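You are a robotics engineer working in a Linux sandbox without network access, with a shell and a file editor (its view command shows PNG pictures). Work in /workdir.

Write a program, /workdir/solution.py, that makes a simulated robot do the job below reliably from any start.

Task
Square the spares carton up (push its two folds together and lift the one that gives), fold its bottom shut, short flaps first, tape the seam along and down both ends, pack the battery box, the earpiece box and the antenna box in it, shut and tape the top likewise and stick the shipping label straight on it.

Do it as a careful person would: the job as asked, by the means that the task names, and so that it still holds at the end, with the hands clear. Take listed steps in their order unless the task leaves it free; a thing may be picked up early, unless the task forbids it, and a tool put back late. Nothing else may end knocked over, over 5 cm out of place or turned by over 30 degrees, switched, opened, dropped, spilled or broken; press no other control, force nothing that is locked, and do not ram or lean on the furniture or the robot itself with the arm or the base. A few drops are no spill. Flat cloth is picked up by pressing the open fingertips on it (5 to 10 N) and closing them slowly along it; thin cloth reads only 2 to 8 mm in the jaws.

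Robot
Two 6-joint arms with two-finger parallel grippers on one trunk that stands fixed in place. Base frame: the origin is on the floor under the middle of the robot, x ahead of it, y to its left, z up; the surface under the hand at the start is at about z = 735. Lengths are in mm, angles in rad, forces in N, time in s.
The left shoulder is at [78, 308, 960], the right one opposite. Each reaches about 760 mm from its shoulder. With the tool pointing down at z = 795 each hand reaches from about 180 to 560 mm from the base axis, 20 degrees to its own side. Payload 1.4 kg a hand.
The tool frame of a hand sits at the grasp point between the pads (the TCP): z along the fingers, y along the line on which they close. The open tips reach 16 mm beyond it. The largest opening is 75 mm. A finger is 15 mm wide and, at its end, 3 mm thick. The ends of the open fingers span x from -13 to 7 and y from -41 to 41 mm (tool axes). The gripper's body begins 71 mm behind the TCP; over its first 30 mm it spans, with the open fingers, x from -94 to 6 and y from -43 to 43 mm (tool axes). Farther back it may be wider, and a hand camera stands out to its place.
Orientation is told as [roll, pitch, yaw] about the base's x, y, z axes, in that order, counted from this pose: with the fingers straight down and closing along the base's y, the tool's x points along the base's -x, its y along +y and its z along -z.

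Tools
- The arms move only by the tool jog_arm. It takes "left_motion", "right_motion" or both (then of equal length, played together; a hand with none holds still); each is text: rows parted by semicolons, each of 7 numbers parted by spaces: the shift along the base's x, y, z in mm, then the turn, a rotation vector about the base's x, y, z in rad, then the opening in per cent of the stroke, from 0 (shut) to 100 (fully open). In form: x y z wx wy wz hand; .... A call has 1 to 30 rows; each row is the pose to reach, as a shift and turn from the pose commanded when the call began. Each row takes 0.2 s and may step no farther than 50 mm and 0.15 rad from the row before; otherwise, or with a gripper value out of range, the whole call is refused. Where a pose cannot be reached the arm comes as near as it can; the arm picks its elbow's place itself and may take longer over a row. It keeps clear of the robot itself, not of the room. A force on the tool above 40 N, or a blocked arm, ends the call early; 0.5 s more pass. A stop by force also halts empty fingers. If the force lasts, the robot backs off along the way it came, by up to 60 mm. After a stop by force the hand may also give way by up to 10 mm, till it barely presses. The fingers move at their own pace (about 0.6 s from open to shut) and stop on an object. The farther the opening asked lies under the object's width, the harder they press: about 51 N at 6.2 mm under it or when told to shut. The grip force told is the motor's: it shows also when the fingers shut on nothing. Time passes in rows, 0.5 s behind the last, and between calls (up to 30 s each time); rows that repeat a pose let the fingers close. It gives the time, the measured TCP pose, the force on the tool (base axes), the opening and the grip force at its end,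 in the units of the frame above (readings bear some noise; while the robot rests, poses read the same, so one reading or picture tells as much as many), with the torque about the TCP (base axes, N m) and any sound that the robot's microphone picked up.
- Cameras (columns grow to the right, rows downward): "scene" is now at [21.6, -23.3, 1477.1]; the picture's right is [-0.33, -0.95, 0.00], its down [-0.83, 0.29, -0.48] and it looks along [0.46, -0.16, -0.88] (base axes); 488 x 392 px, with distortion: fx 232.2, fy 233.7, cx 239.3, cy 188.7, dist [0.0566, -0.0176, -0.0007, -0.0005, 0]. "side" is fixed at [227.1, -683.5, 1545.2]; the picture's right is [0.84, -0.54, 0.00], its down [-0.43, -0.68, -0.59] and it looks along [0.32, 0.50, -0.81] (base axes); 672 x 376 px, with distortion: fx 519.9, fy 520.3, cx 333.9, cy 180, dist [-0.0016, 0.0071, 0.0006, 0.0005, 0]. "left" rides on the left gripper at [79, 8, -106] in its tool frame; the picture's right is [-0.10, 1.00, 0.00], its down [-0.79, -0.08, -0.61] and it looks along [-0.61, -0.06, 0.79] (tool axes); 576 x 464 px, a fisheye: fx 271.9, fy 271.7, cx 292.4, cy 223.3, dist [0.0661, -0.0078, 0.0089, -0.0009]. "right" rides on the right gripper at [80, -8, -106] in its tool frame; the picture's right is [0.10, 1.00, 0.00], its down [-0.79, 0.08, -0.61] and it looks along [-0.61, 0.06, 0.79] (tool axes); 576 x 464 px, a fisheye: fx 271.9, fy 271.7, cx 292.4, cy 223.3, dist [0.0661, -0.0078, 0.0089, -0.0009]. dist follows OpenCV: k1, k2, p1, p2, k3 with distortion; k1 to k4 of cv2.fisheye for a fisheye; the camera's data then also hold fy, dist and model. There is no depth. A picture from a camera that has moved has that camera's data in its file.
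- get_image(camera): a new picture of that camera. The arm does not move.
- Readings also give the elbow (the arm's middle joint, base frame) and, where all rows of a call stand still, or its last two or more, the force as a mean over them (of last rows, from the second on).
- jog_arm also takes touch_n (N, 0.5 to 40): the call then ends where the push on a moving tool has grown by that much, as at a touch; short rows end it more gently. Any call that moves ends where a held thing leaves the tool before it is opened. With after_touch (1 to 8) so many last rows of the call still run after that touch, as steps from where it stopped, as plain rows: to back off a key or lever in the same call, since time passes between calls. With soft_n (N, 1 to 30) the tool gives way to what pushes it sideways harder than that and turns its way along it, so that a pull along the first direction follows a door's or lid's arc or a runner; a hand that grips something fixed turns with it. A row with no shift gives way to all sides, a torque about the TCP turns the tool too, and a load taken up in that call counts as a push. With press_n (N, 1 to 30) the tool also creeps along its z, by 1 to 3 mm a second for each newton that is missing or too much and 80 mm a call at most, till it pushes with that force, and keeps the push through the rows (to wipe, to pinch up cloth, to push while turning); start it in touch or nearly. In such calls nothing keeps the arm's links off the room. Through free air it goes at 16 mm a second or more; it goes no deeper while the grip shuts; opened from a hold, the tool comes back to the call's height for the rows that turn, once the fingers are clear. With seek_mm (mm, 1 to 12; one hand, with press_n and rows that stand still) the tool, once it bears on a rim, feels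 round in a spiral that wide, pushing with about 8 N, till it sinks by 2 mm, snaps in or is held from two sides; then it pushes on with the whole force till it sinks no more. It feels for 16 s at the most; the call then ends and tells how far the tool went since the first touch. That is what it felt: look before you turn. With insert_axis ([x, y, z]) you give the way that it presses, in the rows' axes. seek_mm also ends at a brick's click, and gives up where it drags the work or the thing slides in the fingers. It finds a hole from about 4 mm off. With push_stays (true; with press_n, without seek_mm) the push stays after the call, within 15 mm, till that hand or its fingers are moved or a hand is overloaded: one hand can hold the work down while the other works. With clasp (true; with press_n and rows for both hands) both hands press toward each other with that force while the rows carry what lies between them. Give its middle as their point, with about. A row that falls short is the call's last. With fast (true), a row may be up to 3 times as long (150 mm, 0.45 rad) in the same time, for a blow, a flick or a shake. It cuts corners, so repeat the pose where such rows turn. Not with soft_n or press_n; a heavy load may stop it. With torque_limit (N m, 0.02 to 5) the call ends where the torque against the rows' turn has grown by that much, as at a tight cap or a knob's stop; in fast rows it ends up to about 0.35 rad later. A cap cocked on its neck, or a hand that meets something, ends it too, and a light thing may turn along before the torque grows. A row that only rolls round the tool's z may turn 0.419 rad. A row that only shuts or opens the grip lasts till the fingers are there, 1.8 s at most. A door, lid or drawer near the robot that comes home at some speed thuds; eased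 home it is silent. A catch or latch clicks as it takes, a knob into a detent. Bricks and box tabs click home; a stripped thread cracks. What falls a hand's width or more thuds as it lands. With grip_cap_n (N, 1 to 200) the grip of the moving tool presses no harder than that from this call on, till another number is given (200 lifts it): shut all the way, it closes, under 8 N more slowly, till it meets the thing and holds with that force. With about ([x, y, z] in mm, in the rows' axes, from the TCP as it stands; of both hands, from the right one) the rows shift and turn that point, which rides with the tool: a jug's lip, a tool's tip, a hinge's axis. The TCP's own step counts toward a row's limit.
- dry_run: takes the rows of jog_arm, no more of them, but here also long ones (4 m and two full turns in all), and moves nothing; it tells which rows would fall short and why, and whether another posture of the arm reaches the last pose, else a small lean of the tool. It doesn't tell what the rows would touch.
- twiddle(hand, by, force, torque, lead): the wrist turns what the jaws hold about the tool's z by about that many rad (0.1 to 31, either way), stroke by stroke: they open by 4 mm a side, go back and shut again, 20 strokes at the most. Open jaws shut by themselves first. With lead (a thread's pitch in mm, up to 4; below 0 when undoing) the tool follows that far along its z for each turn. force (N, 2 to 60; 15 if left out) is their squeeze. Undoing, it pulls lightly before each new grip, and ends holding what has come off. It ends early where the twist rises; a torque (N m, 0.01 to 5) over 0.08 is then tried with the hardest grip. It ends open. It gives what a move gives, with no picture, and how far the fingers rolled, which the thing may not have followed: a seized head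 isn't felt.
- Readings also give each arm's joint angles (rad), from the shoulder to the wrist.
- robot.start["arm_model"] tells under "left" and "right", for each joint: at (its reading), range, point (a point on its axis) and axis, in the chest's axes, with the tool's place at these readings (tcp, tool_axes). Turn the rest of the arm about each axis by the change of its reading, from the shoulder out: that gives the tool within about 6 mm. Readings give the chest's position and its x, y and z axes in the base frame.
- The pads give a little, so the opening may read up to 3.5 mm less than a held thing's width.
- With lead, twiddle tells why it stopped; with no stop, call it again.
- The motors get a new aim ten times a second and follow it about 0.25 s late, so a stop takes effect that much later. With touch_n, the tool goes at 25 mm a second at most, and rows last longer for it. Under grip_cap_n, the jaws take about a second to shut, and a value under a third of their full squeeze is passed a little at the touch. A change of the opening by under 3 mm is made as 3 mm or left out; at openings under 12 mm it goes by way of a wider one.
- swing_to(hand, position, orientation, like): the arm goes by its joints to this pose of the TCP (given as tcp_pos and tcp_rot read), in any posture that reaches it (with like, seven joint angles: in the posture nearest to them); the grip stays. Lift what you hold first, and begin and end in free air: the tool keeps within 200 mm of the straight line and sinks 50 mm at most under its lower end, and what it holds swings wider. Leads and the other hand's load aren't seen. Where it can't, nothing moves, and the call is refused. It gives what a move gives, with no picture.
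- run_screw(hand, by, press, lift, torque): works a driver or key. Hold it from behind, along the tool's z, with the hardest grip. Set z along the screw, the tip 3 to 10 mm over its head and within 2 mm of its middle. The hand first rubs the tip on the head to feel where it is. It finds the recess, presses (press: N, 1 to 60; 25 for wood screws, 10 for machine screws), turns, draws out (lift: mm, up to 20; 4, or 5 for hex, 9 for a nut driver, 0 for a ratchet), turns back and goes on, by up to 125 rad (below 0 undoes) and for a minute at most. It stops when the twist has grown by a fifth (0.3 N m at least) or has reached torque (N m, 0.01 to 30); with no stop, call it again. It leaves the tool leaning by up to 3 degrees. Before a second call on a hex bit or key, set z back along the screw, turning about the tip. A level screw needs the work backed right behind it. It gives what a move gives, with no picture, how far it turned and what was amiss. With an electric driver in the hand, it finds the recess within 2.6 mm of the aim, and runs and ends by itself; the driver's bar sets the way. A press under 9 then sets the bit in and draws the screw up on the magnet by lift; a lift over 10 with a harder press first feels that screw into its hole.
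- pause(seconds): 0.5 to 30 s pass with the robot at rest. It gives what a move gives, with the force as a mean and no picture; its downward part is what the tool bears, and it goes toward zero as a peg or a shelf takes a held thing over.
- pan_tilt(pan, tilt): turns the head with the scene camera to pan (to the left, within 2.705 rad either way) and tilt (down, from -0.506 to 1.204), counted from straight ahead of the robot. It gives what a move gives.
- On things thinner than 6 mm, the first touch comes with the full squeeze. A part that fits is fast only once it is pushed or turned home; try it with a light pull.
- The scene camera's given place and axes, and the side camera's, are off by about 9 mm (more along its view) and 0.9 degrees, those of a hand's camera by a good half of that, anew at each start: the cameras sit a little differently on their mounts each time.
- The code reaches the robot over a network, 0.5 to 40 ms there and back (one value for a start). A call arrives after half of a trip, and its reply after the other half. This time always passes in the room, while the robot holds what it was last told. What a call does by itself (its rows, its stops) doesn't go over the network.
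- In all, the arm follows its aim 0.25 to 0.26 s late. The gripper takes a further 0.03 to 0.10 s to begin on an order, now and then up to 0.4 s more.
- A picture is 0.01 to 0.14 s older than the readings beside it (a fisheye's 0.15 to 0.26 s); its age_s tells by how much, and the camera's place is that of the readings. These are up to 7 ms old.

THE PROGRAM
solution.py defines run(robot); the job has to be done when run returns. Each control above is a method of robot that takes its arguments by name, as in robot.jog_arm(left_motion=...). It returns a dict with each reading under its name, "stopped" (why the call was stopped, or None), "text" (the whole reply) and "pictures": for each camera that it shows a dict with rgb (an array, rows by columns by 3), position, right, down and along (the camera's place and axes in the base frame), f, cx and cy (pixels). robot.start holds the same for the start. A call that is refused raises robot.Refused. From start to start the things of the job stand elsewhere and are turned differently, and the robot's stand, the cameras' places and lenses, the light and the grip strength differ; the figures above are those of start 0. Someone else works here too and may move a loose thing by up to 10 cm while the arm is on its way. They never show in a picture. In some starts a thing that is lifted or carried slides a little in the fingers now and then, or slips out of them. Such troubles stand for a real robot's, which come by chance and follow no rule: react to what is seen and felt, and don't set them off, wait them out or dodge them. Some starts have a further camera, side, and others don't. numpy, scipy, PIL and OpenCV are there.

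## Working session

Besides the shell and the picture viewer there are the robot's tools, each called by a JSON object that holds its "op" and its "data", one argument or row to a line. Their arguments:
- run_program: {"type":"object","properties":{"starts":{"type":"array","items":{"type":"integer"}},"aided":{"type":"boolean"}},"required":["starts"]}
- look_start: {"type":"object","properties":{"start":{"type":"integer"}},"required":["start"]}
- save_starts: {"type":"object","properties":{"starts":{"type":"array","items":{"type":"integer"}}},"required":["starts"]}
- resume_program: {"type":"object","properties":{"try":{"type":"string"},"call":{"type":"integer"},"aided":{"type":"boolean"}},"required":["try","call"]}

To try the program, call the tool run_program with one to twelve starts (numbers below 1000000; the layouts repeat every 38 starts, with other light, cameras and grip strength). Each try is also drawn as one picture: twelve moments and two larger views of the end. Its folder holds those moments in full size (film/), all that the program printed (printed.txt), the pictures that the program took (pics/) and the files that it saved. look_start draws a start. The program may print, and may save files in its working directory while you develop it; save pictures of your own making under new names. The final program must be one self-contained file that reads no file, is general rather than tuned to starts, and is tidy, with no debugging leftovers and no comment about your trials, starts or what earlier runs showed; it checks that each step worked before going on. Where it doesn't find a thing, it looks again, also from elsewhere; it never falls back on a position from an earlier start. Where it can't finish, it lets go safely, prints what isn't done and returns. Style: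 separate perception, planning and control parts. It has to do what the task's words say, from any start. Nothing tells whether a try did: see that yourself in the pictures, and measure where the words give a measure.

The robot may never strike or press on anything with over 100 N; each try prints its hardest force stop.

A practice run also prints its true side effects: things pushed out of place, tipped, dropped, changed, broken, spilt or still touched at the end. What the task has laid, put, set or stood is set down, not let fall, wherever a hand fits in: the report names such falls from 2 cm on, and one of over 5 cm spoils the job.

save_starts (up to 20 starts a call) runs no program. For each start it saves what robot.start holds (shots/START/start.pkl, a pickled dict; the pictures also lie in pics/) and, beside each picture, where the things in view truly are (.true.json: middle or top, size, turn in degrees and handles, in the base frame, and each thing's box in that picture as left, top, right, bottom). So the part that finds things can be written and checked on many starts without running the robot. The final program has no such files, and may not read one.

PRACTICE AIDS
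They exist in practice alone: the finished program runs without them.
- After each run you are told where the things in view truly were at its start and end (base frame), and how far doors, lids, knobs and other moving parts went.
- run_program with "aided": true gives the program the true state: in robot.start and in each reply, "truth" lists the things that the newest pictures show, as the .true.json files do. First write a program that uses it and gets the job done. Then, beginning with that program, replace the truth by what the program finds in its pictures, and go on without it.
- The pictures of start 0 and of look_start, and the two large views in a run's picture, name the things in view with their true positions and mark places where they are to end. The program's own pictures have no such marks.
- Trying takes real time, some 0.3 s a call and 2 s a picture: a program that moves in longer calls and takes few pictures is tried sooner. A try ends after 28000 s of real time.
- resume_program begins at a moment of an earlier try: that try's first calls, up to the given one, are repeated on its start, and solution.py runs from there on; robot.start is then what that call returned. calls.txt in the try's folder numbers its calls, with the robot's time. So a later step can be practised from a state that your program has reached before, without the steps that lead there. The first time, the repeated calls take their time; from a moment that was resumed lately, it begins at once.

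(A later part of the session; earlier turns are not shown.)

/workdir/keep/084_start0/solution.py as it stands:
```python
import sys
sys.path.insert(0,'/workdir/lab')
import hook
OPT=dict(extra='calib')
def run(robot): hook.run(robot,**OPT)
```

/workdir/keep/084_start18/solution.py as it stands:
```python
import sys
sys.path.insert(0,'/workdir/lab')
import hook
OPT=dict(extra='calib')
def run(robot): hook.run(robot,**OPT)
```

```bash
cd /workdir; cat src/perception.py
```

```text
from things import *

# ======================================================================================================================
# Perception
# ======================================================================================================================


def first_hits(start, rays, faces):
    """For each ray, the number of the first face that it meets (-1 for none) and how far away that is."""
    normals = unit(np.cross(faces[:, 1] - faces[:, 0], faces[:, 3] - faces[:, 0]))
    slope = rays @ normals.T
    ranges = ((faces[:, 0] - start) * normals).sum(-1) / np.where(np.abs(slope) < 1e-9, 1e-9, slope)
    inward = np.cross(normals[:, None], np.roll(faces, -1, 1) - faces)
    margins = np.einsum('rk,fek->rfe', rays, inward) * ranges[..., None] + ((start - faces) * inward).sum(-1)
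    ranges = np.where((margins >= 0).all(-1) & (ranges > 0), ranges, np.inf)
    return np.where(np.isfinite(ranges.min(1)), ranges.argmin(1), -1), ranges.min(1)


def marked(faces, marks):
    """The points on faces' edges that marks stand for: each a face, a corner and a share of the way to the next."""
    face, corner, share = marks
    return faces[face, corner] * (1 - share) + faces[face, (corner + 1) % 4] * share


class Camera:
    """Maps between the pixels of one picture and the base frame."""

    def __init__(self, data, mount=None):
        u, _, vt = np.linalg.svd(np.column_stack([data['right'], data['down'], data['along']]))
        shift, turn = mount or (ZERO, np.eye(3))
        self.position, self.R = vec(*data['position']) + u @ vt @ shift, u @ vt @ turn
        self.focus, self.centre = vec(data['f'], data.get('fy', data['f'])), vec(data['cx'], data['cy'])
        self.k = vec(*data.get('dist', [0] * 5))
        self.fisheye = data.get('model') == 'fisheye'

    def project(self, points):
        seen, k = (points - self.position) @ self.R, self.k
        if self.fisheye:
            r = norm(seen[..., :2]) + 1e-9
            angle = np.minimum(np.arctan2(r, seen[..., 2]), 1.7)
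            plane = seen[..., :2] * (angle * np.polyval([*k[3::-1], 1], angle ** 2) / r)[..., None]
        else:
            x, y = np.moveaxis(seen[..., :2] / np.maximum(seen[..., 2:], 1e-3), -1, 0)
            r2 = np.minimum(x * x + y * y, 3.5)
            gain = np.polyval([k[4], k[1], k[0], 1], r2)
            plane = np.stack([x * gain + 2 * k[2] * x * y + k[3] * (r2 + 2 * x * x),
                              y * gain + 2 * k[3] * x * y + k[2] * (r2 + 2 * y * y)], -1)
        return plane * self.focus + self.centre

    def onto(self, points, z):
        """Where the rays through these points meet the level plane at z."""
        rays = points - self.position
        return self.position + rays * ((z - self.position[2]) / np.minimum(rays[..., 2], -1e-3))[..., None]


class Picture:
    """A picture with its camera, the arms that hide parts of it, and its colours as they differ from the table's."""

    def __init__(self, data, arms, mount=None):
        self.data, self.camera, self.arms = data, Camera(data, mount), arms
        self.rgb = np.asarray(data['rgb'], np.float32)
        logs = np.log(cv2.GaussianBlur(self.rgb, (0, 0), 0.6) + 4)
        shades = np.dstack([logs[..., 0] - logs[..., 1], logs[..., 1] - logs[..., 2], logs[..., 1]])
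        self.red, self.yellow, self.light = np.moveaxis(shades - self.table_shade(shades), -1, 0)
        self.brown = 3.25 * self.red + 4.05 * self.yellow

    def table_shade(self, shades):
        """The table is the warmer one of the bright colours in the middle of the work."""
        points = grid(range(330, 660, 8), range(-640, 170, 8), [TABLE]).T
        seen = self.sample(shades, points[self.shows(points)])
        if len(seen) < 50:
            seen = shades.reshape(-1, 3)
        bright = seen[seen[:, 2] >= np.percentile(seen[:, 2], 92) - 0.15]
        return np.median(bright[bright[:, 1] >= np.percentile(bright[:, 1], 35)], 0).astype(np.float32)

    def paint(self, colour, shade=0.0):
        """For each pixel, how much it has of this colour, from 0 to 1."""
        red, yellow, light, brown = self.red, self.yellow, self.light + shade, self.brown
        return {
            'brown': lambda: ramp(brown - 0.8 * np.clip(light, -0.3, 0.2), 0.45, 0.95) * ramp(red, 0, 0.05),
            'tape': lambda: ramp(brown, 1.9, 2.6) * ramp(red, 0.15, 0.22),
            'white': lambda: ramp(-brown, 0.3, 0.7) * ramp(light, -0.5, -0.25),
            'dark': lambda: ramp(-light, 0.6, 1.0),
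            'table': lambda: ramp(light, -0.5, -0.25),
            'platform': lambda: ramp(-yellow, 0.1, 0.25) * ramp(-light, 0.3, 0.6),
            'gun': lambda: ramp(red, 0.19, 0.27),
            'battery box': lambda: ramp(-yellow, 0.35, 0.55) * ramp(-red, 0.2, 0.35) * ramp(light, -1.6, -1.2),
            'earpiece box': lambda: ramp(-red, 0.17, 0.3) * ramp(yellow, -0.2, -0.05),
            'antenna box': lambda: ramp(yellow, 0.25, 0.45) * ramp(yellow - 2.5 * red, 0.05, 0.2) * ramp(red, -0.1, -0.03),
            'pale': lambda: ramp(-yellow, 0.04, 0.11) * ramp(light, -0.7, -0.4),
        }[colour]().astype(np.float32)

    def at(self, image, pixels):
        flat = pixels.reshape(-1, 2).astype(np.float32)
        rows = np.resize(flat, (len(flat) // 1000 + 1, 1000, 2))
        values = cv2.remap(image, rows, None, cv2.INTER_LINEAR, borderMode=cv2.BORDER_REPLICATE)
        return values.reshape(-1, *image.shape[2:])[:len(flat)].reshape(pixels.shape[:-1] + image.shape[2:])

    def sample(self, image, points):
        return self.at(image, self.camera.project(points))

    def spans(self, points, lengths):
        """The pixels that lengths cover at these points."""
        seen = (points - self.camera.position) @ self.camera.R
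        return lengths * self.camera.focus[0] / np.maximum(norm(seen) if self.camera.fisheye else seen[..., 2], lengths)

    def spread(self, paint, thing, width):
        """The paint, smeared over a width at a thing's place."""
        return cv2.dilate(paint, np.ones((1 + int(self.spans(thing.origin, width)),) * 2))

    def shows(self, points):
        """Which points lie in the picture with no arm before them."""
        pixels = self.camera.project(points)
        framed = ((pixels > 2) & (pixels < vec(*self.rgb.shape[1::-1]) - 3)).all(-1)
        rays, to_balls = points - self.camera.position, self.arms.middles - self.camera.position
        ranges = norm(rays)[..., None]
        along = np.clip((rays / ranges) @ to_balls.T, 0, ranges)
        squares = (to_balls ** 2).sum(-1) - 2 * along * ((rays / ranges) @ to_balls.T) + along ** 2
        return framed & (squares > self.arms.radii ** 2).all(-1)

    def locate(self, thing, evidence, reach, yaws, table=None, cell=4.0):
        """The place within reach, and on the table, where the thing covers the most evidence; also that a cell."""
        z = thing.faces()[..., 2].mean()
        shadows = [self.camera.onto(replace(thing, yaw=yaw).faces(), z)[..., :2] for yaw in yaws]
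        low, high = np.min(shadows, (0, 1, 2)) - cell, np.max(shadows, (0, 1, 2)) + cell
        steps, size = int(reach / cell), np.ceil((high - low) / cell).astype(int)
        xs, ys = (low[i] + cell * np.arange(-steps, size[i] + steps) for i in (0, 1))
        cells = np.stack(np.broadcast_arrays(xs[None], ys[:, None], z), -1)
        plan = (self.sample(evidence, cells) * self.shows(cells)).astype(np.float32)
        shifts = cell * np.dstack(np.meshgrid(*[np.arange(-steps, steps + 1)] * 2, [0]))
        allowed = True if table is None else table.inside(thing.origin + shifts) > 0
        best = -np.inf, thing, 0.0
        for yaw, shadow in zip(yaws, shadows):
            mask = np.zeros(size[::-1], np.uint8)
            for face in shadow:
                cv2.fillConvexPoly(mask, np.round((face - low) / cell * 8).astype(np.int32), 1, shift=3)
            scores = np.where(allowed, cv2.matchTemplate(plan, mask.astype(np.float32), cv2.TM_CCORR), -1e9)
            row, column = np.unravel_index(scores.argmax(), scores.shape)
            if scores.max() > best[0]:
                x, y = vec(thing.x, thing.y) + shifts[row, column, :2]
                best = scores.max(), replace(thing, x=x, y=y, yaw=yaw), scores.max() / mask.sum()
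        return best[1:]

    def edges(self, faces, spacing):
        """Marks on the faces' edges, where these can be seen.

        Also the direction across each edge in the picture, outward on the outline, and which ones are on the outline.
        """
        sides = np.roll(faces, -1, 1) - faces
        counts = np.maximum(norm(sides) / spacing, 1).astype(int)
        marks = np.array([(f, c, (i + 0.5) / n) for (f, c), n in np.ndenumerate(counts) for i in range(n)])
        face, corner, share = marks[:, 0].astype(int), marks[:, 1].astype(int), marks[:, 2:]
        points, start = faces[face, corner] + share * sides[face, corner], self.camera.position
        rays, ranges = unit(points - start), norm(points - start)
        aside = unit(np.cross(rays, sides[face, corner]) + 1e-9) * 2.5 / self.camera.focus[0]
        one, other = (first_hits(start, unit(rays + sign * aside), faces)[0] for sign in (1, -1))
        normals = unit(np.cross(sides[:, 0], sides[:, 1]))
        outside = (one < 0) != (other < 0)
        folded = (one >= 0) & (other >= 0) & (np.abs((normals[one] * normals[other]).sum(-1)) < 0.9)
        keep = (outside | folded) & (first_hits(start, rays, faces)[1] > ranges - 8) & self.shows(points)
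        pixels = self.camera.project(points)
        across = self.camera.project(points + aside * (ranges * np.where(one < 0, 1, -1))[:, None]) - pixels
        along = unit(self.camera.project(points + 0.01 * sides[face, corner]) - pixels + 1e-9)
        across = unit(across - along * (across * along).sum(-1, keepdims=True) + 1e-9)
        return (face[keep], corner[keep], share[keep]), across[keep], outside[keep]

    def snap(self, pixels, across, outside, paint, reach):
        """How far across from each pixel the best edge lies, and how clear it is, from 0 to 1."""
        offsets = np.arange(-reach - 2, reach + 2.1, 0.5)
        along = across[:, ::-1] * vec(1, -1)
        probes = pixels[:, None] + offsets[:, None] * across[:, None]
        colours = np.mean([self.at(self.rgb, probes + k * along[:, None]) for k in (-1, 0, 1)], 0)
        steps = norm(colours[:, 2:] - colours[:, :-2])[:, 2:-2] / (colours.mean((1, 2))[:, None] + 30)
        painted = self.at(paint, probes)
        falls = np.where(outside[:, None], ramp(painted[:, 1:-7] - painted[:, 7:-1], 0.1, 0.5), 0.6)
        peaks = (steps[:, 1:-1] >= steps[:, :-2]) & (steps[:, 1:-1] >= steps[:, 2:])
        clear = ramp(steps[:, 1:-1], 0.03, 0.12) * falls * peaks
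        offsets = offsets[4:-4]
        best = (clear * np.sqrt(steps[:, 1:-1]) * np.exp(-(offsets / reach) ** 2)).argmax(1)
        rows = np.arange(len(best))
        before, peak, after = (steps[rows, best + k] for k in (0, 1, 2))
        return offsets[best] + 0.25 * np.clip((after - before) / (2 * peak - before - after + 1e-9), -1, 1), clear[rows, best]

    def silhouette(self, faces):
        """The pixels that faces cover where no arm hides them."""
        mask, balls = np.zeros(self.light.shape, np.uint8), self.arms
        for face in self.camera.project(faces):
            cv2.fillConvexPoly(mask, np.round(face * 8).astype(np.int32), 1, shift=3)
        for pixel, radius in zip(self.camera.project(balls.middles), self.spans(balls.middles, balls.radii)):
            cv2.circle(mask, np.clip(pixel, -9999, 9999).astype(int).tolist(), int(radius), 0, -1)
        return mask

    def likeness(self, thing, paint):
        """How well the picture bears a thing out, by the paint within its outline and by its edges."""
        faces = thing.faces()
        marks, across, outside = self.edges(faces, 7.0)
        if not len(across):
            return 0.0
        clear = self.snap(self.camera.project(marked(faces, marks)), across, outside, paint, 1.0)[1]
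        return ((paint - 0.5) * self.silhouette(faces)).sum() + 3 * (clear - 0.25).sum()

    def refine(self, thing, paint, spreads, reaches=(4, 3, 2, 1.5), spacing=7.0, expected=None):
        """Fits the named fields of a thing to the edges in the picture; each may stray by about its spread.

        Gives the thing, and how many points of its outline show and which share of these lies on an edge.
        """
        names, spread = list(spreads), vec(*spreads.values())
        values, first = (vec(*(getattr(one, name) for name in names)) for one in (thing, expected or thing))

        def varied(v):
            return replace(thing, **dict(zip(names, v.tolist())))

        def pixels_of(v):
            return self.camera.project(marked(varied(v).faces(), marks))

        for reach in reaches:
            marks, across, outside = self.edges(varied(values).faces(), spacing)
            if outside.sum() < 4:
                return thing, 0, 0.0
            pixels = pixels_of(values)
            offsets, clear = self.snap(pixels, across, outside, paint, reach)
            slopes = np.column_stack([((pixels_of(values + step) - pixels) * across).sum(-1) / step.sum()
                                      for step in np.diag(0.02 * spread)])
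            change = np.zeros(len(names))
            for _ in range(5):
                weights = clear / (1 + ((offsets - slopes @ change) / (0.3 * reach)) ** 2)
                change = np.linalg.solve((slopes.T * weights) @ slopes + np.diag(spread ** -2),
                                         (slopes.T * weights) @ offsets + (first - values) / spread ** 2)
            values = values + change
        on_edge = (np.abs(offsets - slopes @ change) < 1) & (clear > 0.3)
        return varied(values), outside.sum(), on_edge[outside].mean()


@dataclass(frozen=True)
class Seeming:
    """Faces as they seem to lie to a camera that sits off its told pose, which is at the origin."""
    shape: np.ndarray
    origin: np.ndarray
    x: float = 0.0
    y: float = 0.0
    z: float = 0.0
    roll: float = 0.0
    pitch: float = 0.0
    yaw: float = 0.0

    @property
    def turn(self):
        return rz(self.yaw) @ ry(self.pitch) @ rx(self.roll)

    def faces(self):
        return self.origin + (self.shape - self.origin + vec(self.x, self.y, self.z)) @ self.turn.T


def find_mount(picture):
    """How the head camera really sits, as a shift and a turn in its own axes; None if the platform doesn't show."""
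    camera, paint = picture.camera, picture.paint('platform')
    told = Seeming(sheet(vec(153, -396, 910), 792 * EY, -221 * EX)[None], camera.position)
    deck, _ = picture.locate(told, paint - 0.5, 48, (-2, -1, 0, 1, 2))
    spreads = dict(x=9, y=9, z=11, roll=0.9, pitch=0.9, yaw=0.9)
    deck, shown, fitting = picture.refine(deck, paint, spreads, (6, 5, 4, 3, 2, 1.5), 5.0, told)
    if shown < 100 or fitting < 0.55:
        return None
    return -camera.R.T @ vec(deck.x, deck.y, deck.z), camera.R.T @ deck.turn.T @ camera.R


def carried(data, read, true):
    """A hand camera's data, for the hand's true pose in place of the one that was read."""
    turn = true[1] @ read[1].T
    axes = {axis: turn @ data[axis] for axis in ('right', 'down', 'along')}
    return {**data, **axes, 'position': true[0] + turn @ (data['position'] - read[0])}


def trace_flat(picture, flat):
    """Points of the flat carton's outline, the pixels where they show and the way across it there; or None.

    The camera may be turned far from its told pose.
    """
    camera, brown, best = picture.camera, picture.paint('brown'), ZERO
    (block,), told = flat.blocks(), Seeming(flat.faces(), camera.position)
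    for step, width in ((2.5, 12), (0.8, 5)):
        angles = best + grid(*[np.arange(-6, 7) * step] * 3).T
        turns = np.swapaxes(rz(angles[:, 2]) @ ry(angles[:, 1]) @ rx(angles[:, 0]), 1, 2)
        inner, outer = (camera.position + (outline(block.grown(by).faces()[5:], 24) - camera.position) @ turns
                        for by in (-width, width))
        falls = (picture.sample(brown, inner) - picture.sample(brown, outer)) * picture.shows(outer)
        best = angles[falls.sum(1).argmax()]
    spreads = dict(x=15, y=15, z=15, roll=4, pitch=4, yaw=4)
    seen, shown, fitting = picture.refine(replace(told, roll=best[0], pitch=best[1], yaw=best[2]), brown, spreads,
                                          (14, 10, 8, 6, 4, 3, 2), 6.0)
    if shown < 100 or fitting < 0.45:
        return None
    marks, across, outside = picture.edges(seen.faces(), 6.0)
    pixels = camera.project(marked(seen.faces(), marks))
    offsets, clear = picture.snap(pixels, across, outside, brown, 3)
    kept = outside & (clear > 0.5)
    return marked(told.shape, marks)[kept], (pixels + offsets[:, None] * across)[kept], across[kept]


def find_fingertip(pictures, expected):
    """The pixel of a finger's apex: the finger is dark in all pictures, and what lies behind it is not."""
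    offsets = np.dstack(np.meshgrid(*[np.arange(-32, 32, 0.25)] * 2))
    patches = [picture.at(picture.rgb.max(-1), expected + offsets) for picture in pictures]
    patch = np.percentile(patches, 70, 0)
    dark = (patch < np.percentile(patch, (3, 70)).mean()).astype(np.uint8)
    parts = cv2.connectedComponents(cv2.morphologyEx(dark, cv2.MORPH_OPEN, np.ones((9, 9))))[1]
    finger = offsets[parts == 1 + np.bincount(parts[-1], minlength=2)[1:].argmax()]
    top = finger[finger[:, 1] < finger[:, 1].min(initial=32) + 4]
    return expected + top.mean(0) if len(top) and np.ptp(top[:, 0]) < 12 else None


def fit_arm(hand, views, flat):
    """An arm's flaw and its camera's mount, from views (picture, tool pose as read) of the flat carton; or None."""
    traces = [(picture.data, read, trace) for picture, read in views if (trace := trace_flat(picture, flat))]
    first, (p, R) = views[0]
    apexes = p + vec((5, -39.5, 15.5), (5, 39.5, 15.5)) @ R.T
    tips = [find_fingertip([picture for picture, _ in views], pixel) for pixel in first.camera.project(apexes)]
    spreads = np.r_[np.radians((2, 2, 3, 5, 4, 5)), [8] * 3, 3.2, 3.2, 5.5, np.radians([0.35] * 3)]

    def named(values):
        angles, shift, place, turn = np.split(values * spreads, (6, 9, 12))
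        return Flaw(angles, shift), (place, from_rotvec(turn))

    def misses(values):
        flaw, mount = named(values)
        parts = []
        for data, read, (points, pixels, across) in traces:
            p, R = tool_pose(hand, solve(hand, *read)[0] + flaw.angles)
            camera = Camera(carried(data, read, (p + flaw.shift, R)), mount)
            parts.append(((camera.project(points) - pixels) * across).sum(-1))
        return np.concatenate(parts)

    def all_misses(values):
        pixels = Camera(first.data, named(values)[1]).project(apexes)
        return np.concatenate([misses(values) / 9, values] + [a - b for a, b in zip(pixels, tips) if b is not None])

    if len(traces) < 5:
        return None
    best = least_squares(all_misses, np.zeros(len(spreads))).x
    return named(best) if misses(best).std() < 3 else None


def find_table(picture):
    """The table by its front and left edges, where the picture gets darker."""
    def edge(lines, outward):
        shown = picture.shows(lines)
        level = np.where(shown, picture.sample(picture.paint('table'), lines), np.nan)
        falls = np.nansum(level[:-4] - level[4:], 1) / (5 + shown[4:].sum(1))
        return lines[2 + falls.argmax(), 0] @ np.abs(outward)

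    front = edge(grid(range(420, 190, -3), range(-450, 120, 6), [TABLE]).T.reshape(77, -1, 3), -EX)
    left = edge(grid(front + np.arange(10, 150, 4), range(90, 540, 3), [TABLE]).T.reshape(-1, 150, 3).swapaxes(0, 1), EY)
    table, shown, fitting = picture.refine(Table(front, left, 0), picture.paint('table'), dict(x=10, y=10, yaw=3), (6, 4, 2))
    return table if shown > 50 and fitting > 0.25 else None


def find_leaflet(picture, table):
    """The leaflet by its foot: white above it, and none of that before or beside it."""
    white = picture.paint('white')
    along, across = grid(np.linspace(-205, 205, 30), (10, 20))
    ends, up = grid((-1, 1), np.linspace(10, 70, 15))
    inner = np.r_[np.c_[0.45 * across, along, 0.89 * across], np.c_[0.45 * up, 200 * ends, 0.89 * up]]
    outer = np.r_[np.c_[-across, along, 0 * across], np.c_[0.45 * up, 222 * ends, 0.89 * up]]
    x, y, yaw = grid(table.x + np.arange(330, 600, 10), table.y + np.arange(-680, -300, 12), range(-16, 17, 4))
    inner, outer = (np.c_[x, y, 0 * x + TABLE][:, None] + p @ np.swapaxes(rz(yaw), 1, 2) for p in (inner, outer))
    score = ((picture.sample(white, inner) - picture.sample(white, outer)) * picture.shows(outer)).mean(1)
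    best = score.argmax()
    leaflet = Leaflet(x[best], y[best], yaw[best])
    return picture.refine(leaflet, white, dict(x=10, y=10, yaw=4), (4, 2))[0] if score[best] > 0.15 else None


def find_box(picture, guess, reach, table):
    """A box by its colour and the pale print beside that."""
    hue = picture.paint(guess.name)
    paint = np.maximum(hue, picture.paint('pale')) * picture.spread(hue, guess, 70)
    paint = cv2.morphologyEx(paint, cv2.MORPH_CLOSE, np.ones((3, 3)), iterations=2)
    box, cover = picture.locate(guess, hue + paint - 0.55, reach, range(0, 180, 10), table)
    fits = [picture.refine(replace(box, yaw=box.yaw + turn), paint, dict(x=10, y=10, yaw=10), spacing=4.0)
            for turn in (0, -7, 7)]
    box, shown, fitting = max(fits, key=lambda fit: picture.likeness(fit[0], paint))
    return box if cover > 0.12 and shown > 25 and fitting > 0.4 else None


def find_feeder(picture, guess, reach, table):
    """The feeder by the white label in its dark frame."""
    white, dark = picture.paint('white'), picture.paint('dark')
    evidence = 2 * dark * picture.spread(white, guess, 90) + white * picture.spread(dark, guess, 90) - 0.7
    feeder, cover = picture.locate(guess, evidence, reach, range(-45, 46, 10), replace(table, y=table.y - 40))
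    label, _ = picture.locate(Label(feeder.x, feeder.y, 0), white - 0.3, 40, range(-48, 49, 6), cell=3.0)
    label, shown, fitting = picture.refine(label, white, dict(x=10, y=10, yaw=10), spacing=4.0)
    return feeder.put(label) if cover > 0.1 and shown > 40 and fitting > 0.5 else None


def find_gun(picture, guess, reach, yaws, table):
    paint = picture.paint('gun')
    gun, cover = picture.locate(guess, paint - 0.5, reach, yaws, table)
    gun, shown, fitting = picture.refine(gun, paint, dict(x=10, y=10, yaw=8), spacing=5.0)
    return gun if cover > 0.12 and shown > 30 and fitting > 0.4 else None


def find_flat(picture, guess, reach, yaws, table):
    """The flat carton. The slots between its upper flaps are dark, and lie nearer to the fold at -a."""
    brown = picture.paint('brown')
    flat, cover = picture.locate(guess, brown - 0.5, reach, yaws, table, 6.0)
    flat, shown, fitting = picture.refine(flat, brown, dict(x=10, y=10, yaw=5), (5, 3, 2, 1.5))
    if cover < 0.15 or shown < 60 or fitting < 0.5:
        return None
    x, y = flat.at(Tube.WALL)[:2]
    along, across = grid(range(40, 61, 2), np.r_[-128:-56:4, 60:132:4])

    def slots(tube):
        points = tube.world(np.c_[along, across, 0 * along + 13]).reshape(11, -1, 3)
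        light = picture.sample(picture.light, points)
        return ((np.median(light, 0) - light.min(0)) * picture.shows(points).all(0)).sum()

    return max(flat, replace(flat, x=x, y=y, yaw=wrapped(flat.yaw + 180)), key=slots)


def find_carton(picture, guess, reach, turn, table, doubts):
    """The lying or standing carton. doubts: field -> the values that it may have."""
    brown = picture.paint('brown')
    spreads = dict(x=10, y=10, yaw=5)
    if isinstance(guess, Tube):
        spreads['angle'] = 5
    else:
        spreads.update({side: 6 if 8 < getattr(guess, side) < 80 else 0.7 for side in SIDES}, skew=guess.play)
    spreads.update(dict.fromkeys(doubts, 6))
    carton = guess
    for _ in range(2):
        carton, cover = picture.locate(carton, brown - 0.5, reach, carton.yaw + np.linspace(-turn, turn, 9), table)
        for name, values in doubts.items():
            carton = max((replace(carton, **{name: v}) for v in values), key=lambda c: picture.likeness(c, brown))
        reach, turn = 16, min(turn, 6)
    carton, shown, fitting = picture.refine(carton, brown, spreads)
    return carton if cover > 0.1 and shown > 50 and fitting > 0.55 else None


def find_again(picture, carton):
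    """The carton where it was, more exactly, though a hand may hide much of it."""
    carton, shown, fitting = picture.refine(carton, picture.paint('brown'), dict(x=6, y=6, yaw=3), (6, 4, 2, 1.5))
    return carton if shown > 30 and fitting > 0.45 else None


def has_moved(picture, thing, table):
    """Whether a thing lies well away from its place. Of a box, the colour tells enough."""
    if isinstance(thing, Box):
        block, = thing.blocks()
        paint = picture.paint(thing.name) > 0.6
        near, far = ((paint * picture.silhouette(block.grown(by).faces())).sum() for by in (18, 120))
        return near <= 0.9 * far
    paint = picture.paint('gun' if isinstance(thing, Gun) else 'brown') - 0.5
    seen, cover = picture.locate(thing, paint, 120, thing.yaw + vec(0, -6, 6, -14, 14, -25, 25), table)
    return not seen.near(thing, 24, 10) and cover > picture.locate(thing, paint, 12, [thing.yaw])[1] + 0.01


def find_label(picture, carton):
    """The label on the carton's top."""
    white = picture.paint('white')
    label, cover = picture.locate(Label(*carton.at(0, 20)[:2], carton.yaw, carton.rim + 5), white - 0.3, 66,
                                  carton.yaw + np.arange(-30, 31, 6), cell=3.0)
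    label, shown, fitting = picture.refine(label, white, dict(x=10, y=10, yaw=10), spacing=4.0)
    return label if cover > 0.1 and shown > 40 and fitting > 0.5 else None


def taped_share(picture, carton, start, end):
    """How much of a line on the carton bears tape, which is a deeper brown than the card beside it."""
    points = np.linspace(start, end, 40)[:, None] + vec(-12, 0, 12, -50, -40, 40, 50)[:, None] * EY
    brown = picture.sample(picture.brown, carton.world(points))
    return (np.median(brown[:, :3], 1) - np.median(brown[:, 3:], 1) > 0.5).mean()


def find_roll(picture, carton):
    """How far the carton is rolled over. Its outline stays the same, but its top is taped, then plain, then hollow."""
    if taped_share(picture, carton, (-100, 0, 4), (100, 0, 4)) > 0.7:
        return 0
    light = picture.sample(picture.light, carton.world(grid(range(-105, 106, 7), range(-70, 71, 7), [0]).T))
    return 180 if np.ptp(np.percentile(light, (5, 95))) > 0.3 else 90


def is_inside(picture, carton, name):
    """Whether the carton's floor shows enough of a box's colour."""
    points = carton.world(grid(range(-110, 111, 4), range(-80, 81, 4), [TABLE + 35 - carton.rim]).T)
    return 16 * picture.sample(picture.paint(name, 1.0), points).sum() > 0.06 * np.prod(BOX_SIZES[name][:2])


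def find_likeliest(picture, guesses, reach, turn, table):
    """The carton in that one of several states which the picture bears out best."""
    found = [find_carton(picture, guess, reach, turn, table, doubts) for guess, doubts in guesses]
    brown = picture.paint('brown')
    return max(filter(None, found), key=lambda carton: picture.likeness(carton, brown), default=None)


def find_roller(picture, roller, axes):
    """The roller of the gun, which is held with these axes, by the edges of the tape that runs down to it and round it."""
    across = axes[:, 2]
    below = unit(np.cross(roller - picture.camera.position, across))
    side, height = grid((-1, 1), range(0, 60, 3))[:, :, None]
    rim = np.r_[(vec(-11.5, -6.5, 0) + 24 * side * EZ + height * vec(-0.49, 0.87, 0)) @ axes.T,
                13.5 * below + np.arange(-21, 22, 2)[:, None] * across]
    outward = np.r_[side * across, [below] * 22]
    places = roller + grid(range(-45, 46), range(-14, 15, 2)).T @ [across, below]
    deep, inner, outer = (places[:, None] + rim + by * outward for by in (-8, -2.5, 2.5))
    colour = picture.sample(picture.rgb, inner)
    step, blur = (np.sqrt(ramp(norm(picture.sample(picture.rgb, points) - colour) / (colour.mean(-1) + 30), 0, 1))
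                  for points in (outer, deep))
    scores = ((step - blur * np.abs(outward @ across)) * (0.3 + 0.7 * picture.sample(picture.paint('tape'), deep))).mean(1)
    return places[scores.argmax()] if scores.max() > 0.2 else None
```

```bash
cd /workdir; cat src/things.py; sed -n 305,340p src/job.py
```

```text
from geometry import *

# ======================================================================================================================
# The things of the job
# ======================================================================================================================

TABLE = 735.0
HALF_LONG, HALF_WIDE, FLAP = 123.5, 88.5, 85.0          # the carton's outside
RIM_BOTTOM_UP, RIM_UPRIGHT = 920.0, 836.0               # height of the upper flaps' creases
SIDES = {'left': -EX, 'right': EX, 'front': -EY, 'back': EY}
SHORT_FLAPS, LONG_FLAPS = ('right', 'left'), ('back', 'front')
BOX_SIZES = {'battery box': (90, 52, 28), 'earpiece box': (70, 50, 32), 'antenna box': (120, 34, 26)}
LABEL_LONG, LABEL_WIDE, FEEDER_TOP = 114.0, 76.0, 810.0


def sheet(corner, one_way, other_way):
    return np.array([corner, corner + one_way, corner + one_way + other_way, corner + other_way])


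def at_spots(spots, points):
    """Where points of a thing (k, 3) lie when it stands at each of these spots (..., 3: x, y, yaw)."""
    return spots[..., None, :] * vec(1, 1, 0) + TABLE * EZ + points @ rz(-spots[..., 2])


@dataclass(frozen=True)
class Placed:
    """A thing's place on the table. Its own axes are a (along it), b (across it) and z."""
    x: float
    y: float
    yaw: float

    @property
    def xy(self):
        return vec(self.x, self.y)

    @property
    def spot(self):
        return vec(self.x, self.y, self.yaw)

    @property
    def R(self):
        return rz(self.yaw)

    @property
    def a(self):
        return self.R[:, 0]

    @property
    def b(self):
        return self.R[:, 1]

    @property
    def origin(self):
        return vec(self.x, self.y, TABLE)

    def at(self, along, across=0.0, up=0.0):
        return self.world(vec(along, across, up))

    def world(self, points):
        return self.origin + points @ self.R.T

    def local(self, points):
        return (points - self.origin) @ self.R

    def put(self, spot):
        return replace(self, x=spot.x, y=spot.y, yaw=spot.yaw)

    def shifted(self, shift):
        return replace(self, x=self.x + shift[0], y=self.y + shift[1])

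    def toward(self, spot, share):
        x, y = self.xy + (spot.xy - self.xy) * share
        return replace(self, x=x, y=y, yaw=self.yaw + wrapped(spot.yaw - self.yaw) * share)

    def near(self, spot, distance, angle):
        return norm(self.xy - spot.xy) < distance and abs(wrapped(self.yaw - spot.yaw)) < angle

    def block(self, middle, half):
        return Block(self.at(*middle), self.R, half)

    def faces(self):
        return np.concatenate([block.faces() for block in self.blocks()])


@dataclass(frozen=True)
class Table(Placed):
    """The table, placed by its front left corner."""

    def faces(self):
        return self.world(sheet(ZERO, 300 * EX, -800 * EY))[None]

    def blocks(self):
        return [self.block((450, -900, -35), (450, 900, 35))]

    def inside(self, points):
        """How far points lie from the front and left edges."""
        local = self.local(points)
        return np.minimum(local[..., 0], -local[..., 1])


@dataclass(frozen=True)
class Leaflet(Placed):
    """The leaflet, placed by the middle of its foot; it leans back along a."""

    def faces(self):
        return self.world(sheet(-210 * EY, 420 * EY, vec(67, 0, 132)))[None]

    def blocks(self):
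        return [Block(self.at(93, 0, 120), self.R @ ry(27), (30, 210, 150))]


@dataclass(frozen=True)
class Feeder(Placed):
    """The label feeder, placed by the middle of the label that it offers at its end toward -a."""

    def blocks(self):
        return [self.block((26, 0, 37.5), (59, 60, 37.5))]


@dataclass(frozen=True)
class Label(Placed):
    z: float = FEEDER_TOP

    def faces(self):
        corner = vec(-LABEL_LONG / 2, -LABEL_WIDE / 2, self.z - TABLE)
        return self.world(sheet(corner, LABEL_LONG * EX, LABEL_WIDE * EY))[None]

    def blocks(self):
        return [self.block((0, 0, self.z - TABLE), (LABEL_LONG / 2, LABEL_WIDE / 2, 1))]


@dataclass(frozen=True)
class Box(Placed):
    name: str = ''
    floor: float = TABLE

    @property
    def size(self):
        return vec(*BOX_SIZES[self.name])

    @property
    def opening(self):
        """How far the fingers open to take it."""
        return min(100, (self.size[1] + 26) / STROKE)

    def blocks(self):
        return [self.block((0, 0, self.floor - TABLE + self.size[2] / 2), self.size / 2)]


@dataclass(frozen=True)
class Gun(Placed):
    """The tape gun, lying on its side; a points from the handle to the roller and b to the roll and the blade."""
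    MIDDLE = 29.0
    ROLL, ROLLER, HANDLE = vec(31, 7.5, 0), vec(140, -49.5, 0), vec(-93, -17, 0)
    GRIP, BALANCE, WEIGHT = vec(-54, -17, -4), vec(33, -5, 0), 4.4
    BALLS = vec((31, 7.5, 0, 58), (140, -49.5, 15, 14), (140, -49.5, -15, 14), (120, -35, 15, 18), (120, -35, -15, 18),
                (92, -25, 0, 30), (-90, -17, 0, 18), (-115, -17, 0, 18), (-140, -17, 0, 18))

    @property
    def origin(self):
        return vec(self.x, self.y, TABLE + self.MIDDLE)

    def blocks(self):
        return [self.block(self.HANDLE, (60, 11, 16)), Disc(self.world(self.ROLL), 55, self.MIDDLE),
                self.block((112, -35, 0), (42, 28, self.MIDDLE))]

    def faces(self):
        """The handle and the roll."""
        rim = self.ROLL + 24 * EZ + 55 * rz(np.arange(14) * 30.0)[:, :, 0]
        top = [[self.ROLL + 24 * EZ, *rim[i:i + 3]] for i in range(0, 12, 2)]
        side = [sheet(rim[i], rim[i + 1] - rim[i], -48 * EZ) for i in range(12)]
        return np.concatenate([self.blocks()[0].faces(), self.world(np.array(top + side))])


@dataclass(frozen=True)
class Tube(Placed):
    """The carton as it lies, placed by the middle of the long wall on the table; its top flaps point along b.

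    Its short walls lean toward a and rise by the angle: that is 2 when it is flat and 90 when it is square.
    """
    angle: float = 2.0
    HALF_FLOOR, WALL, HALF_DEEP = 120.0, 170.0, 136.0

    def section(self):
        """The corners of its outside, from the fold at -a round by the table."""
        rise = vec(cos(self.angle), 0, sin(self.angle)) * self.WALL + vec(0, 0, 7)
        foot = vec(self.HALF_FLOOR + 3 * sin(self.angle), 0, 0)
        return np.array([-foot, foot, foot + rise, -foot + rise])

    def faces(self):
        corners = self.section() - self.HALF_DEEP * EY
        sides = np.roll(corners, -1, 0) - corners
        return self.world(np.array([sheet(c, side, 2 * self.HALF_DEEP * EY) for c, side in zip(corners, sides)]))

    def blocks(self):
        low, high = self.section().min(0), self.section().max(0)
        return [self.block((low + high) / 2, (high - low) / 2 + self.HALF_DEEP * EY)]


@dataclass(frozen=True)
class Carton(Placed):
    """The carton as it stands, placed by the middle of its rim, with the angles of its upper flaps.

    A flap stands up at 0 and lies flat at 90. The skew turns the short walls out of square.
    """
    rim: float = RIM_BOTTOM_UP
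    skew: float = 0.0
    left: float = 0.0
    right: float = 0.0
    front: float = 0.0
    back: float = 0.0

    @property
    def origin(self):
        return vec(self.x, self.y, self.rim)

    @property
    def play(self):
        """About how far it may be out of square: a taped bottom or folded flaps hold it."""
        return 4.0 if self.rim == RIM_BOTTOM_UP and self.left + self.right < 120 else 0.5

    def crease(self, side):
        """The middle of a flap's crease, axes there (outward, along it, up), and its half length."""
        short = side in SHORT_FLAPS
        outward = self.R @ rz(self.skew * short) @ SIDES[side]
        reach = self.R @ rz(self.skew * (not short)) @ SIDES[side] * ((HALF_LONG if short else HALF_WIDE) - 2)
        middle = self.origin + reach + (-2 if short else 2) * EZ
        return middle, frame(EZ, outward), HALF_WIDE if short else HALF_LONG

    def wall(self, side):
        middle, R, half = self.crease(side)
        height = middle[2] - TABLE
        return Block(middle - height / 2 * EZ, R, (2, half, height / 2))

    def flap(self, side):
        middle, R, half = self.crease(side)
        R = R @ ry(-getattr(self, side))
        return Block(middle + R[:, 2] * FLAP / 2, R, (2, half - 4, FLAP / 2))

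    def blocks(self, without=()):
        return [part(side) for side in SIDES if side not in without for part in (self.wall, self.flap)]

    def body(self):
        """The carton up to its rim, as one block."""
        height = self.rim + 4 - TABLE
        return self.block((0, 0, 4 - height / 2), (HALF_LONG, HALF_WIDE, height / 2))

    def faces(self):
        return np.array([block.faces()[1] for block in self.blocks()] + [self.body().faces()[4]])

    def shut(self):
        return replace(self, left=90, right=90, front=90, back=90)
        arms.go(step=15, left=[Aim(push=ZERO), Aim(p - 40 * tube.a + 30 * EZ), Aim(p - 120 * tube.a + 200 * EZ)])
        arms.go(step=10, right=overfolding_aim(tube, 137, 1, 3))
        arms.pause(25)
        arms.go(step=10, right=[overfolding_aim(tube, angle) for angle in range(130, 60, -10)])
        arms.go(right=Aim(arms.aims['right'].p + 30 * tube.a + 50 * EZ))

    def stand_up(self):
        """Pinches the upper bottom flap, and stands the carton on its top flaps."""
        arms, spot = self.arms, self.layout.standing
        if isinstance(self.carton, Tube):
            self.see_lying()
        else:
            self.see_carton((self.carton, {}), (self.layout.flat.toward(spot, 0.5), {'angle': (80, 90, 100)}), turn=30)
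        if isinstance(self.carton, Carton):
            return True
        tube, obstacles = self.carton, self.around('left', 'carton')
        spot = choose(around(spot, (-20, 0, 20), range(-60, 31, 30), (-15, 0, 10)), lambda carton: (
            room([carton], arms.obstacles('carton', 'table')) / 20, tipping_way(tube, carton, obstacles).score + 0.3))
        way = tipping_way(tube, spot, obstacles)
        if way.score <= 0:
            return self.drag({'right': tube_nudging_way(tube, self.around('right', 'carton'))}, 'carton', 0)
        arms.travel('left', way.aim(0, 70))
        arms.go(step=15, cap=200, left=[way.aim(1)] + [Aim(grip=25)] * 3)
        self.things['carton'] = spot
        arms.go(left=[Aim(*between((way.p[1], way.R[1]), (way.p[2], way.R[2]), share), grip)
                      for share, grip in ((0.25, 18), (0.5, 12), (0.75, 6), (1, 0), (1, 0), (1, 0))])
        self.check_pinch()
        arms.go(step=12, turn=0.05, left=[way.aim(i, push=row[4] * EZ) for i, row in enumerate(TIPPING[1:], 3)])
        arms.go(step=15, left=[Aim(grip=grip, push=ZERO) for grip in (8, 16, 24, 32, 40)] + [way.aim(-1)])

    # Folding flaps ----------------------------------------------------------------------------------------------------

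    def fold_shut(self, folding_spot):
        carton = self.see_standing()
        taping_spot = self.layout.taping[carton.rim]
        standing = [side for side in SHORT_FLAPS if getattr(carton, side) < 66 or side in self.springy]
```

```bash
cd /workdir; cat solution.py; cat lab/hook.py | head -220; cat lab/extras.py | head -80
```

```text
import sys
sys.path.insert(0,'/workdir/lab')
import hook
OPT=dict()
def run(robot): hook.run(robot,**OPT)
import pickle,os,sys,time,traceback,glob,io,numpy as np
import sol as S
from tru import *
np.set_printoptions(precision=1,suppress=True,linewidth=200)
_f=None
def log(*a):
    global _f
    if _f is None: _f=open('log.txt','a')
    print(*a,file=_f,flush=True)
KNOWN=('stops so far','stopped','text','t','truth','pictures','chest position','chest axes','head pan, tilt')
def caller():
    f=sys._getframe(2); names=[]
    while f:
        if type(f.f_locals.get('self')).__name__ in('Job','Taping') and f.f_code.co_name not in('repeat','<lambda>'): names.append(f.f_code.co_name)
        f=f.f_back
    return '<'.join(names[:2])
class Spy:
    def __init__(s,robot):
        s._r=robot; s.start=robot.start; s.Refused=robot.Refused; s.n=0; s.T={}; s.all={}; s.hist=open('hist.pkl','ab'); s.said=''; s.job=None; s.t=0; s.heard=''
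        s._t(robot.start)
    def _t(s,r):
        if r.get('truth'): s.T={t['name']:t for t in r['truth']}; s.all.update(s.T)
    def __getattr__(s,name):
        f=getattr(s._r,name)
        def g(**kw):
            s.n+=1; who=caller()
            try: r=f(**kw)
            except s.Refused as e:
                log('#%d %s REFUSED %s'%(s.n,name,e)); raise
            s._t(r); s.t=r.get('t',s.t)
            pickle.dump((s.n,name,kw,{k:v for k,v in r.items() if k not in('pictures','text')},who),s.hist); s.hist.flush()
            if name=='get_image': log('#%d'%s.n,who,'pic',kw['camera']); return r
            if name=='pan_tilt': return r
            hs=[h for h in S.HANDS if h+'_motion' in kw or kw.get('hand')==h]
            ex={k:v for k,v in r.items() if k not in KNOWN and not any(k==h+x for h in S.HANDS for x in('_tcp_pos','_tcp_rot','_wrist_force','_torque','_width','_grip_force','_joint angles','_elbow','_mean force'," joints allow a turn about the tool's z of"))}
            now=show(true_carton(S,s.T)) if s.T else ''
            log('#%d t%.0f'%(s.n,s.t),who,name if name!='jog_arm' else '',*['%s%s F%s w%.1f'%(h[0].upper(),np.array(r[h+'_tcp_pos']).round().astype(int),np.array(r[h+'_wrist_force']).round().astype(int),r[h+'_width']) for h in hs],'STOP '+str(r['stopped']) if r.get('stopped') else '',ex or '','| '+now if now!=s.said else '')
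            s.said=now
            return r
        return g
class P(pickle.Pickler):
    def persistent_id(s,o): return 'robot' if isinstance(o,Spy) else None
def records(run,robot=None):
    class U(pickle.Unpickler):
        def persistent_load(s,k): return robot
    f=open('/workdir/runs/'+run+'/keep.pkl','rb')
    while True:
        try: yield U(f).load()
        except EOFError: return
S.Job0=S.Job
class Stop(BaseException): pass
def run(robot,resume=None,upto=99,extra=None,fallback=True,fine=None,turns=999):
    spy=Spy(robot); first=0; t0=time.time()
    if resume:
        n,first,job=[k for k in records(resume[0],spy) if k[0]==resume[1]][-1]; spy.n=n
        S.FLAWS.update(getattr(job,'flaws',{}))
        for k,v in dict(springy=set(),heard_tape=False).items(): vars(job).setdefault(k,v)
        if 'left_tcp_pos' in robot.start: job.arms.state=robot.start
    else: job=S.Job(spy)
    spy.job=job; eyes=open('eye.pkl','ab')
    said=[]
    def say(*a):
        log('!!',*a); said.append(a[0][:40])
        if len(said)<4: print('#%d'%spy.n,' '.join(a)[:90])
        if said[-3:]==[said[-1]]*3: raise Stop
    S.print=say
    find,picture,hand_picture=S.Eyes.find,S.Eyes.picture,S.Eyes.hand_picture
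    def find2(s,name,*a,**k):
        try: t=find(s,name,*a,**k)
        except S.Failed:
            t=true_thing(S,spy.all,name)
            if not fallback or t is None or isinstance(t,str): raise
            if isinstance(t,S.Carton): t=S.replace(t,skew=0,**{f:getattr(s.arms.things[name],f,0) for f in S.SIDES if getattr(t,f)==-99})
            s.arms.things[name]=t; log('!! FALLBACK',name)
        log('   SEE',name,show(t),'| true',show(true_thing(S,spy.T,name))); return t
    def keep(f,cam):
        def g(s,*a,**k):
            p=f(s,*a,**k); pickle.dump(dict(n=spy.n,cam=cam or a[0],who=caller(),arms=p.arms,mount=s.mounts.get(cam or a[0]),flaws=dict(S.FLAWS),data={k:v for k,v in p.data.items() if k!='rgb'},things=dict(s.arms.things),truth=spy.T,
               state={k:v for k,v in s.arms.state.items() if k not in('pictures','text','truth')},grasp=job.grasp),eyes); eyes.flush(); return p
        return g
    S.Eyes.find,S.Eyes.picture,S.Eyes.hand_picture=find2,keep(picture,'scene'),keep(hand_picture,None)
    import extras; extras.patch(S,spy,job,log)
    if fine: extras.fine(S,spy,log,*fine)
    count=[0]
    if extra: return getattr(extras,extra)(S,spy,job,log)
    plan=job.plan; keepf=open('keep.pkl','ab')
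    def wrap(i,what,step):
        def g():
            count[0]+=1
            if i>upto or count[0]>turns: raise Stop
            job.flaws=dict(S.FLAWS); P(keepf).dump((spy.n,i,job)); keepf.flush()
            log('== %d %s @%d t%.0f cpu%.0f real%.0f'%(i,what,spy.n,spy.t,time.process_time(),time.time()-t0)); return step()
        return g
    steps=[(what,wrap(i,what,step),turns) for i,(what,step,turns) in enumerate(plan())][first:]
    S.Job.plan=lambda s:steps
    class J:
        def __new__(c,r): return job
    S.Job=J
    job.__class__=S.Job0; S.Job0.__qualname__='Job0'
    try: S.run(spy)
    except Stop: pass
    except Exception: log(traceback.format_exc()); print(traceback.format_exc()[-700:])
    if robot.__class__.__name__!='Fake': robot.pan_tilt(pan=2.6,tilt=0)
    log('== END @%d t%.0f cpu%.0f real%.0f'%(spy.n,spy.t,time.process_time(),time.time()-t0))
from tru import *
PICS=False
def patch(S,spy,job,log):
    fr=S.find_roller
    def find_roller(picture,expected,axes):
        seen=fr(picture,expected,axes); K=true_carton(S,spy.T)
        if isinstance(K,S.Carton): log('   ROLLER read',K.local(expected),'seen',None if seen is None else K.local(seen),'true',*(gun_pose(S,spy.T,K) or []))
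        return seen
    S.find_roller=find_roller
    ts=S.taped_share
    def ts2(*a):
        r=ts(*a); log('   TAPED',a[2],r); return r
    S.taped_share=ts2
    ins=S.is_inside
    def ins2(P,K,name):
        r=ins(P,K,name); t=spy.T.get(name); l=t and K.local(np.array(t['centre'])); true=bool(t and (abs(l[:2])<[115,85]).all())
        log('   INSIDE' if r==true else '!! INSIDE WRONG',name,r,l,t and (round(S.wrapped(t['yaw']-K.yaw,180)),t['tilt'])); return true if spy.T else r
    S.is_inside=ins2
    fit=S.fit_arm
    def fit2(h,views,flat):
        r=fit(h,views,flat)
        if r: log('   FLAW',h,len(views),np.degrees(r[0].angles),r[0].shift,r[1][0])
        return r
    S.fit_arm=fit2
    move=S.Taping.move
    def move2(s,*a,**k):
        r=move(s,*a,**k)
        if PICS: job.eyes.picture()
        K=true_carton(S,spy.T); g=gun_pose(S,spy.T,K if isinstance(K,S.Carton) else s.carton)
        log('      aim',np.array(a[-1]),'read',s.roller().round(),'F',(s.arms.force('right')@s.carton.R).round(),'true',*([x.round() for x in g] if g else []),r); return r
    S.Taping.move=move2
def fine(S,spy,log,who,cam=None):
    """split the go calls of a Job method into one call an aim"""
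    import sys
    go=S.Arms.go
    def go2(s,step=25.0,turn=0.1,rise=4.0,cap=None,**hands):
        if sys._getframe(1).f_code.co_name not in who: return go(s,step,turn,rise,cap,**hands)
        ways={h:[w] if isinstance(w,S.Aim) else list(w) for h,w in hands.items()}
        for i in range(max(map(len,ways.values()))):
            go(s,step,turn,rise,cap,**{h:w[min(i,len(w)-1)] for h,w in ways.items()})
            if cam: spy.job.eyes.picture() if cam=='scene' else spy.job.eyes.hand_picture(cam)
    S.Arms.go=go2
def calib(S,spy,job,log):
    """survey, then touches on the flat carton"""
    job.survey(); A=job.arms; flat=job.carton
    for h in S.HANDS:
        out=[]; sg=S.TOWARD_MIDDLE[h]
        for tilt,hd,roll in((0,0,0),(20,0,90*sg),(35,-85*sg,0),(40,0,0),(55,-30*sg,0),(55,-50*sg,80*sg),(30,-40*sg,-90*sg)):
            R=S.attitude(tilt,hd,roll)
            for l in (0,60,120,-60):
                tip=flat.at(85-sg*(130-l),-30*(l!=0),10)
                if S.way_through(h,[S.tip_aim(tip+35*S.EZ,R),S.tip_aim(tip,R)],S.SHUT_HAND,S.lowered(job.around(h,'carton'),8)).score>0.1: break
            else: continue
            try:
                A.loads[h]=S.FINGERTIPS; A.travel(h,S.tip_aim(tip+35*S.EZ,R,0)); A.go(step=10,**{h:[S.tip_aim(tip,R),S.Aim(push=-5*S.EZ),S.Aim()]})
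                p,R0=A.reading(h); out.append('t%d %.0f(%.0f)'%(tilt,A.point(h)[2]-735,(p+16*R0[:,2])[2]-735))
                A.go(**{h:S.tip_aim(tip+35*S.EZ,R,0,S.ZERO)})
            except S.Failed as e: log(e)
        print(h[0],*out); A.rest([h])
def ends(S,spy,job,log):
    K=job.see_carton((job.carton.shut(),{}))
    for h,sg in(('right',1),('left',-1)):
        w=S.looking_way(h,K.at(sg*124,0,-25),sg*K.a,job.around(h)); log(w.score)
        job.arms.travel(h,w.aim(0,100)); job.eyes.hand_picture(h); job.arms.rest([h])
```

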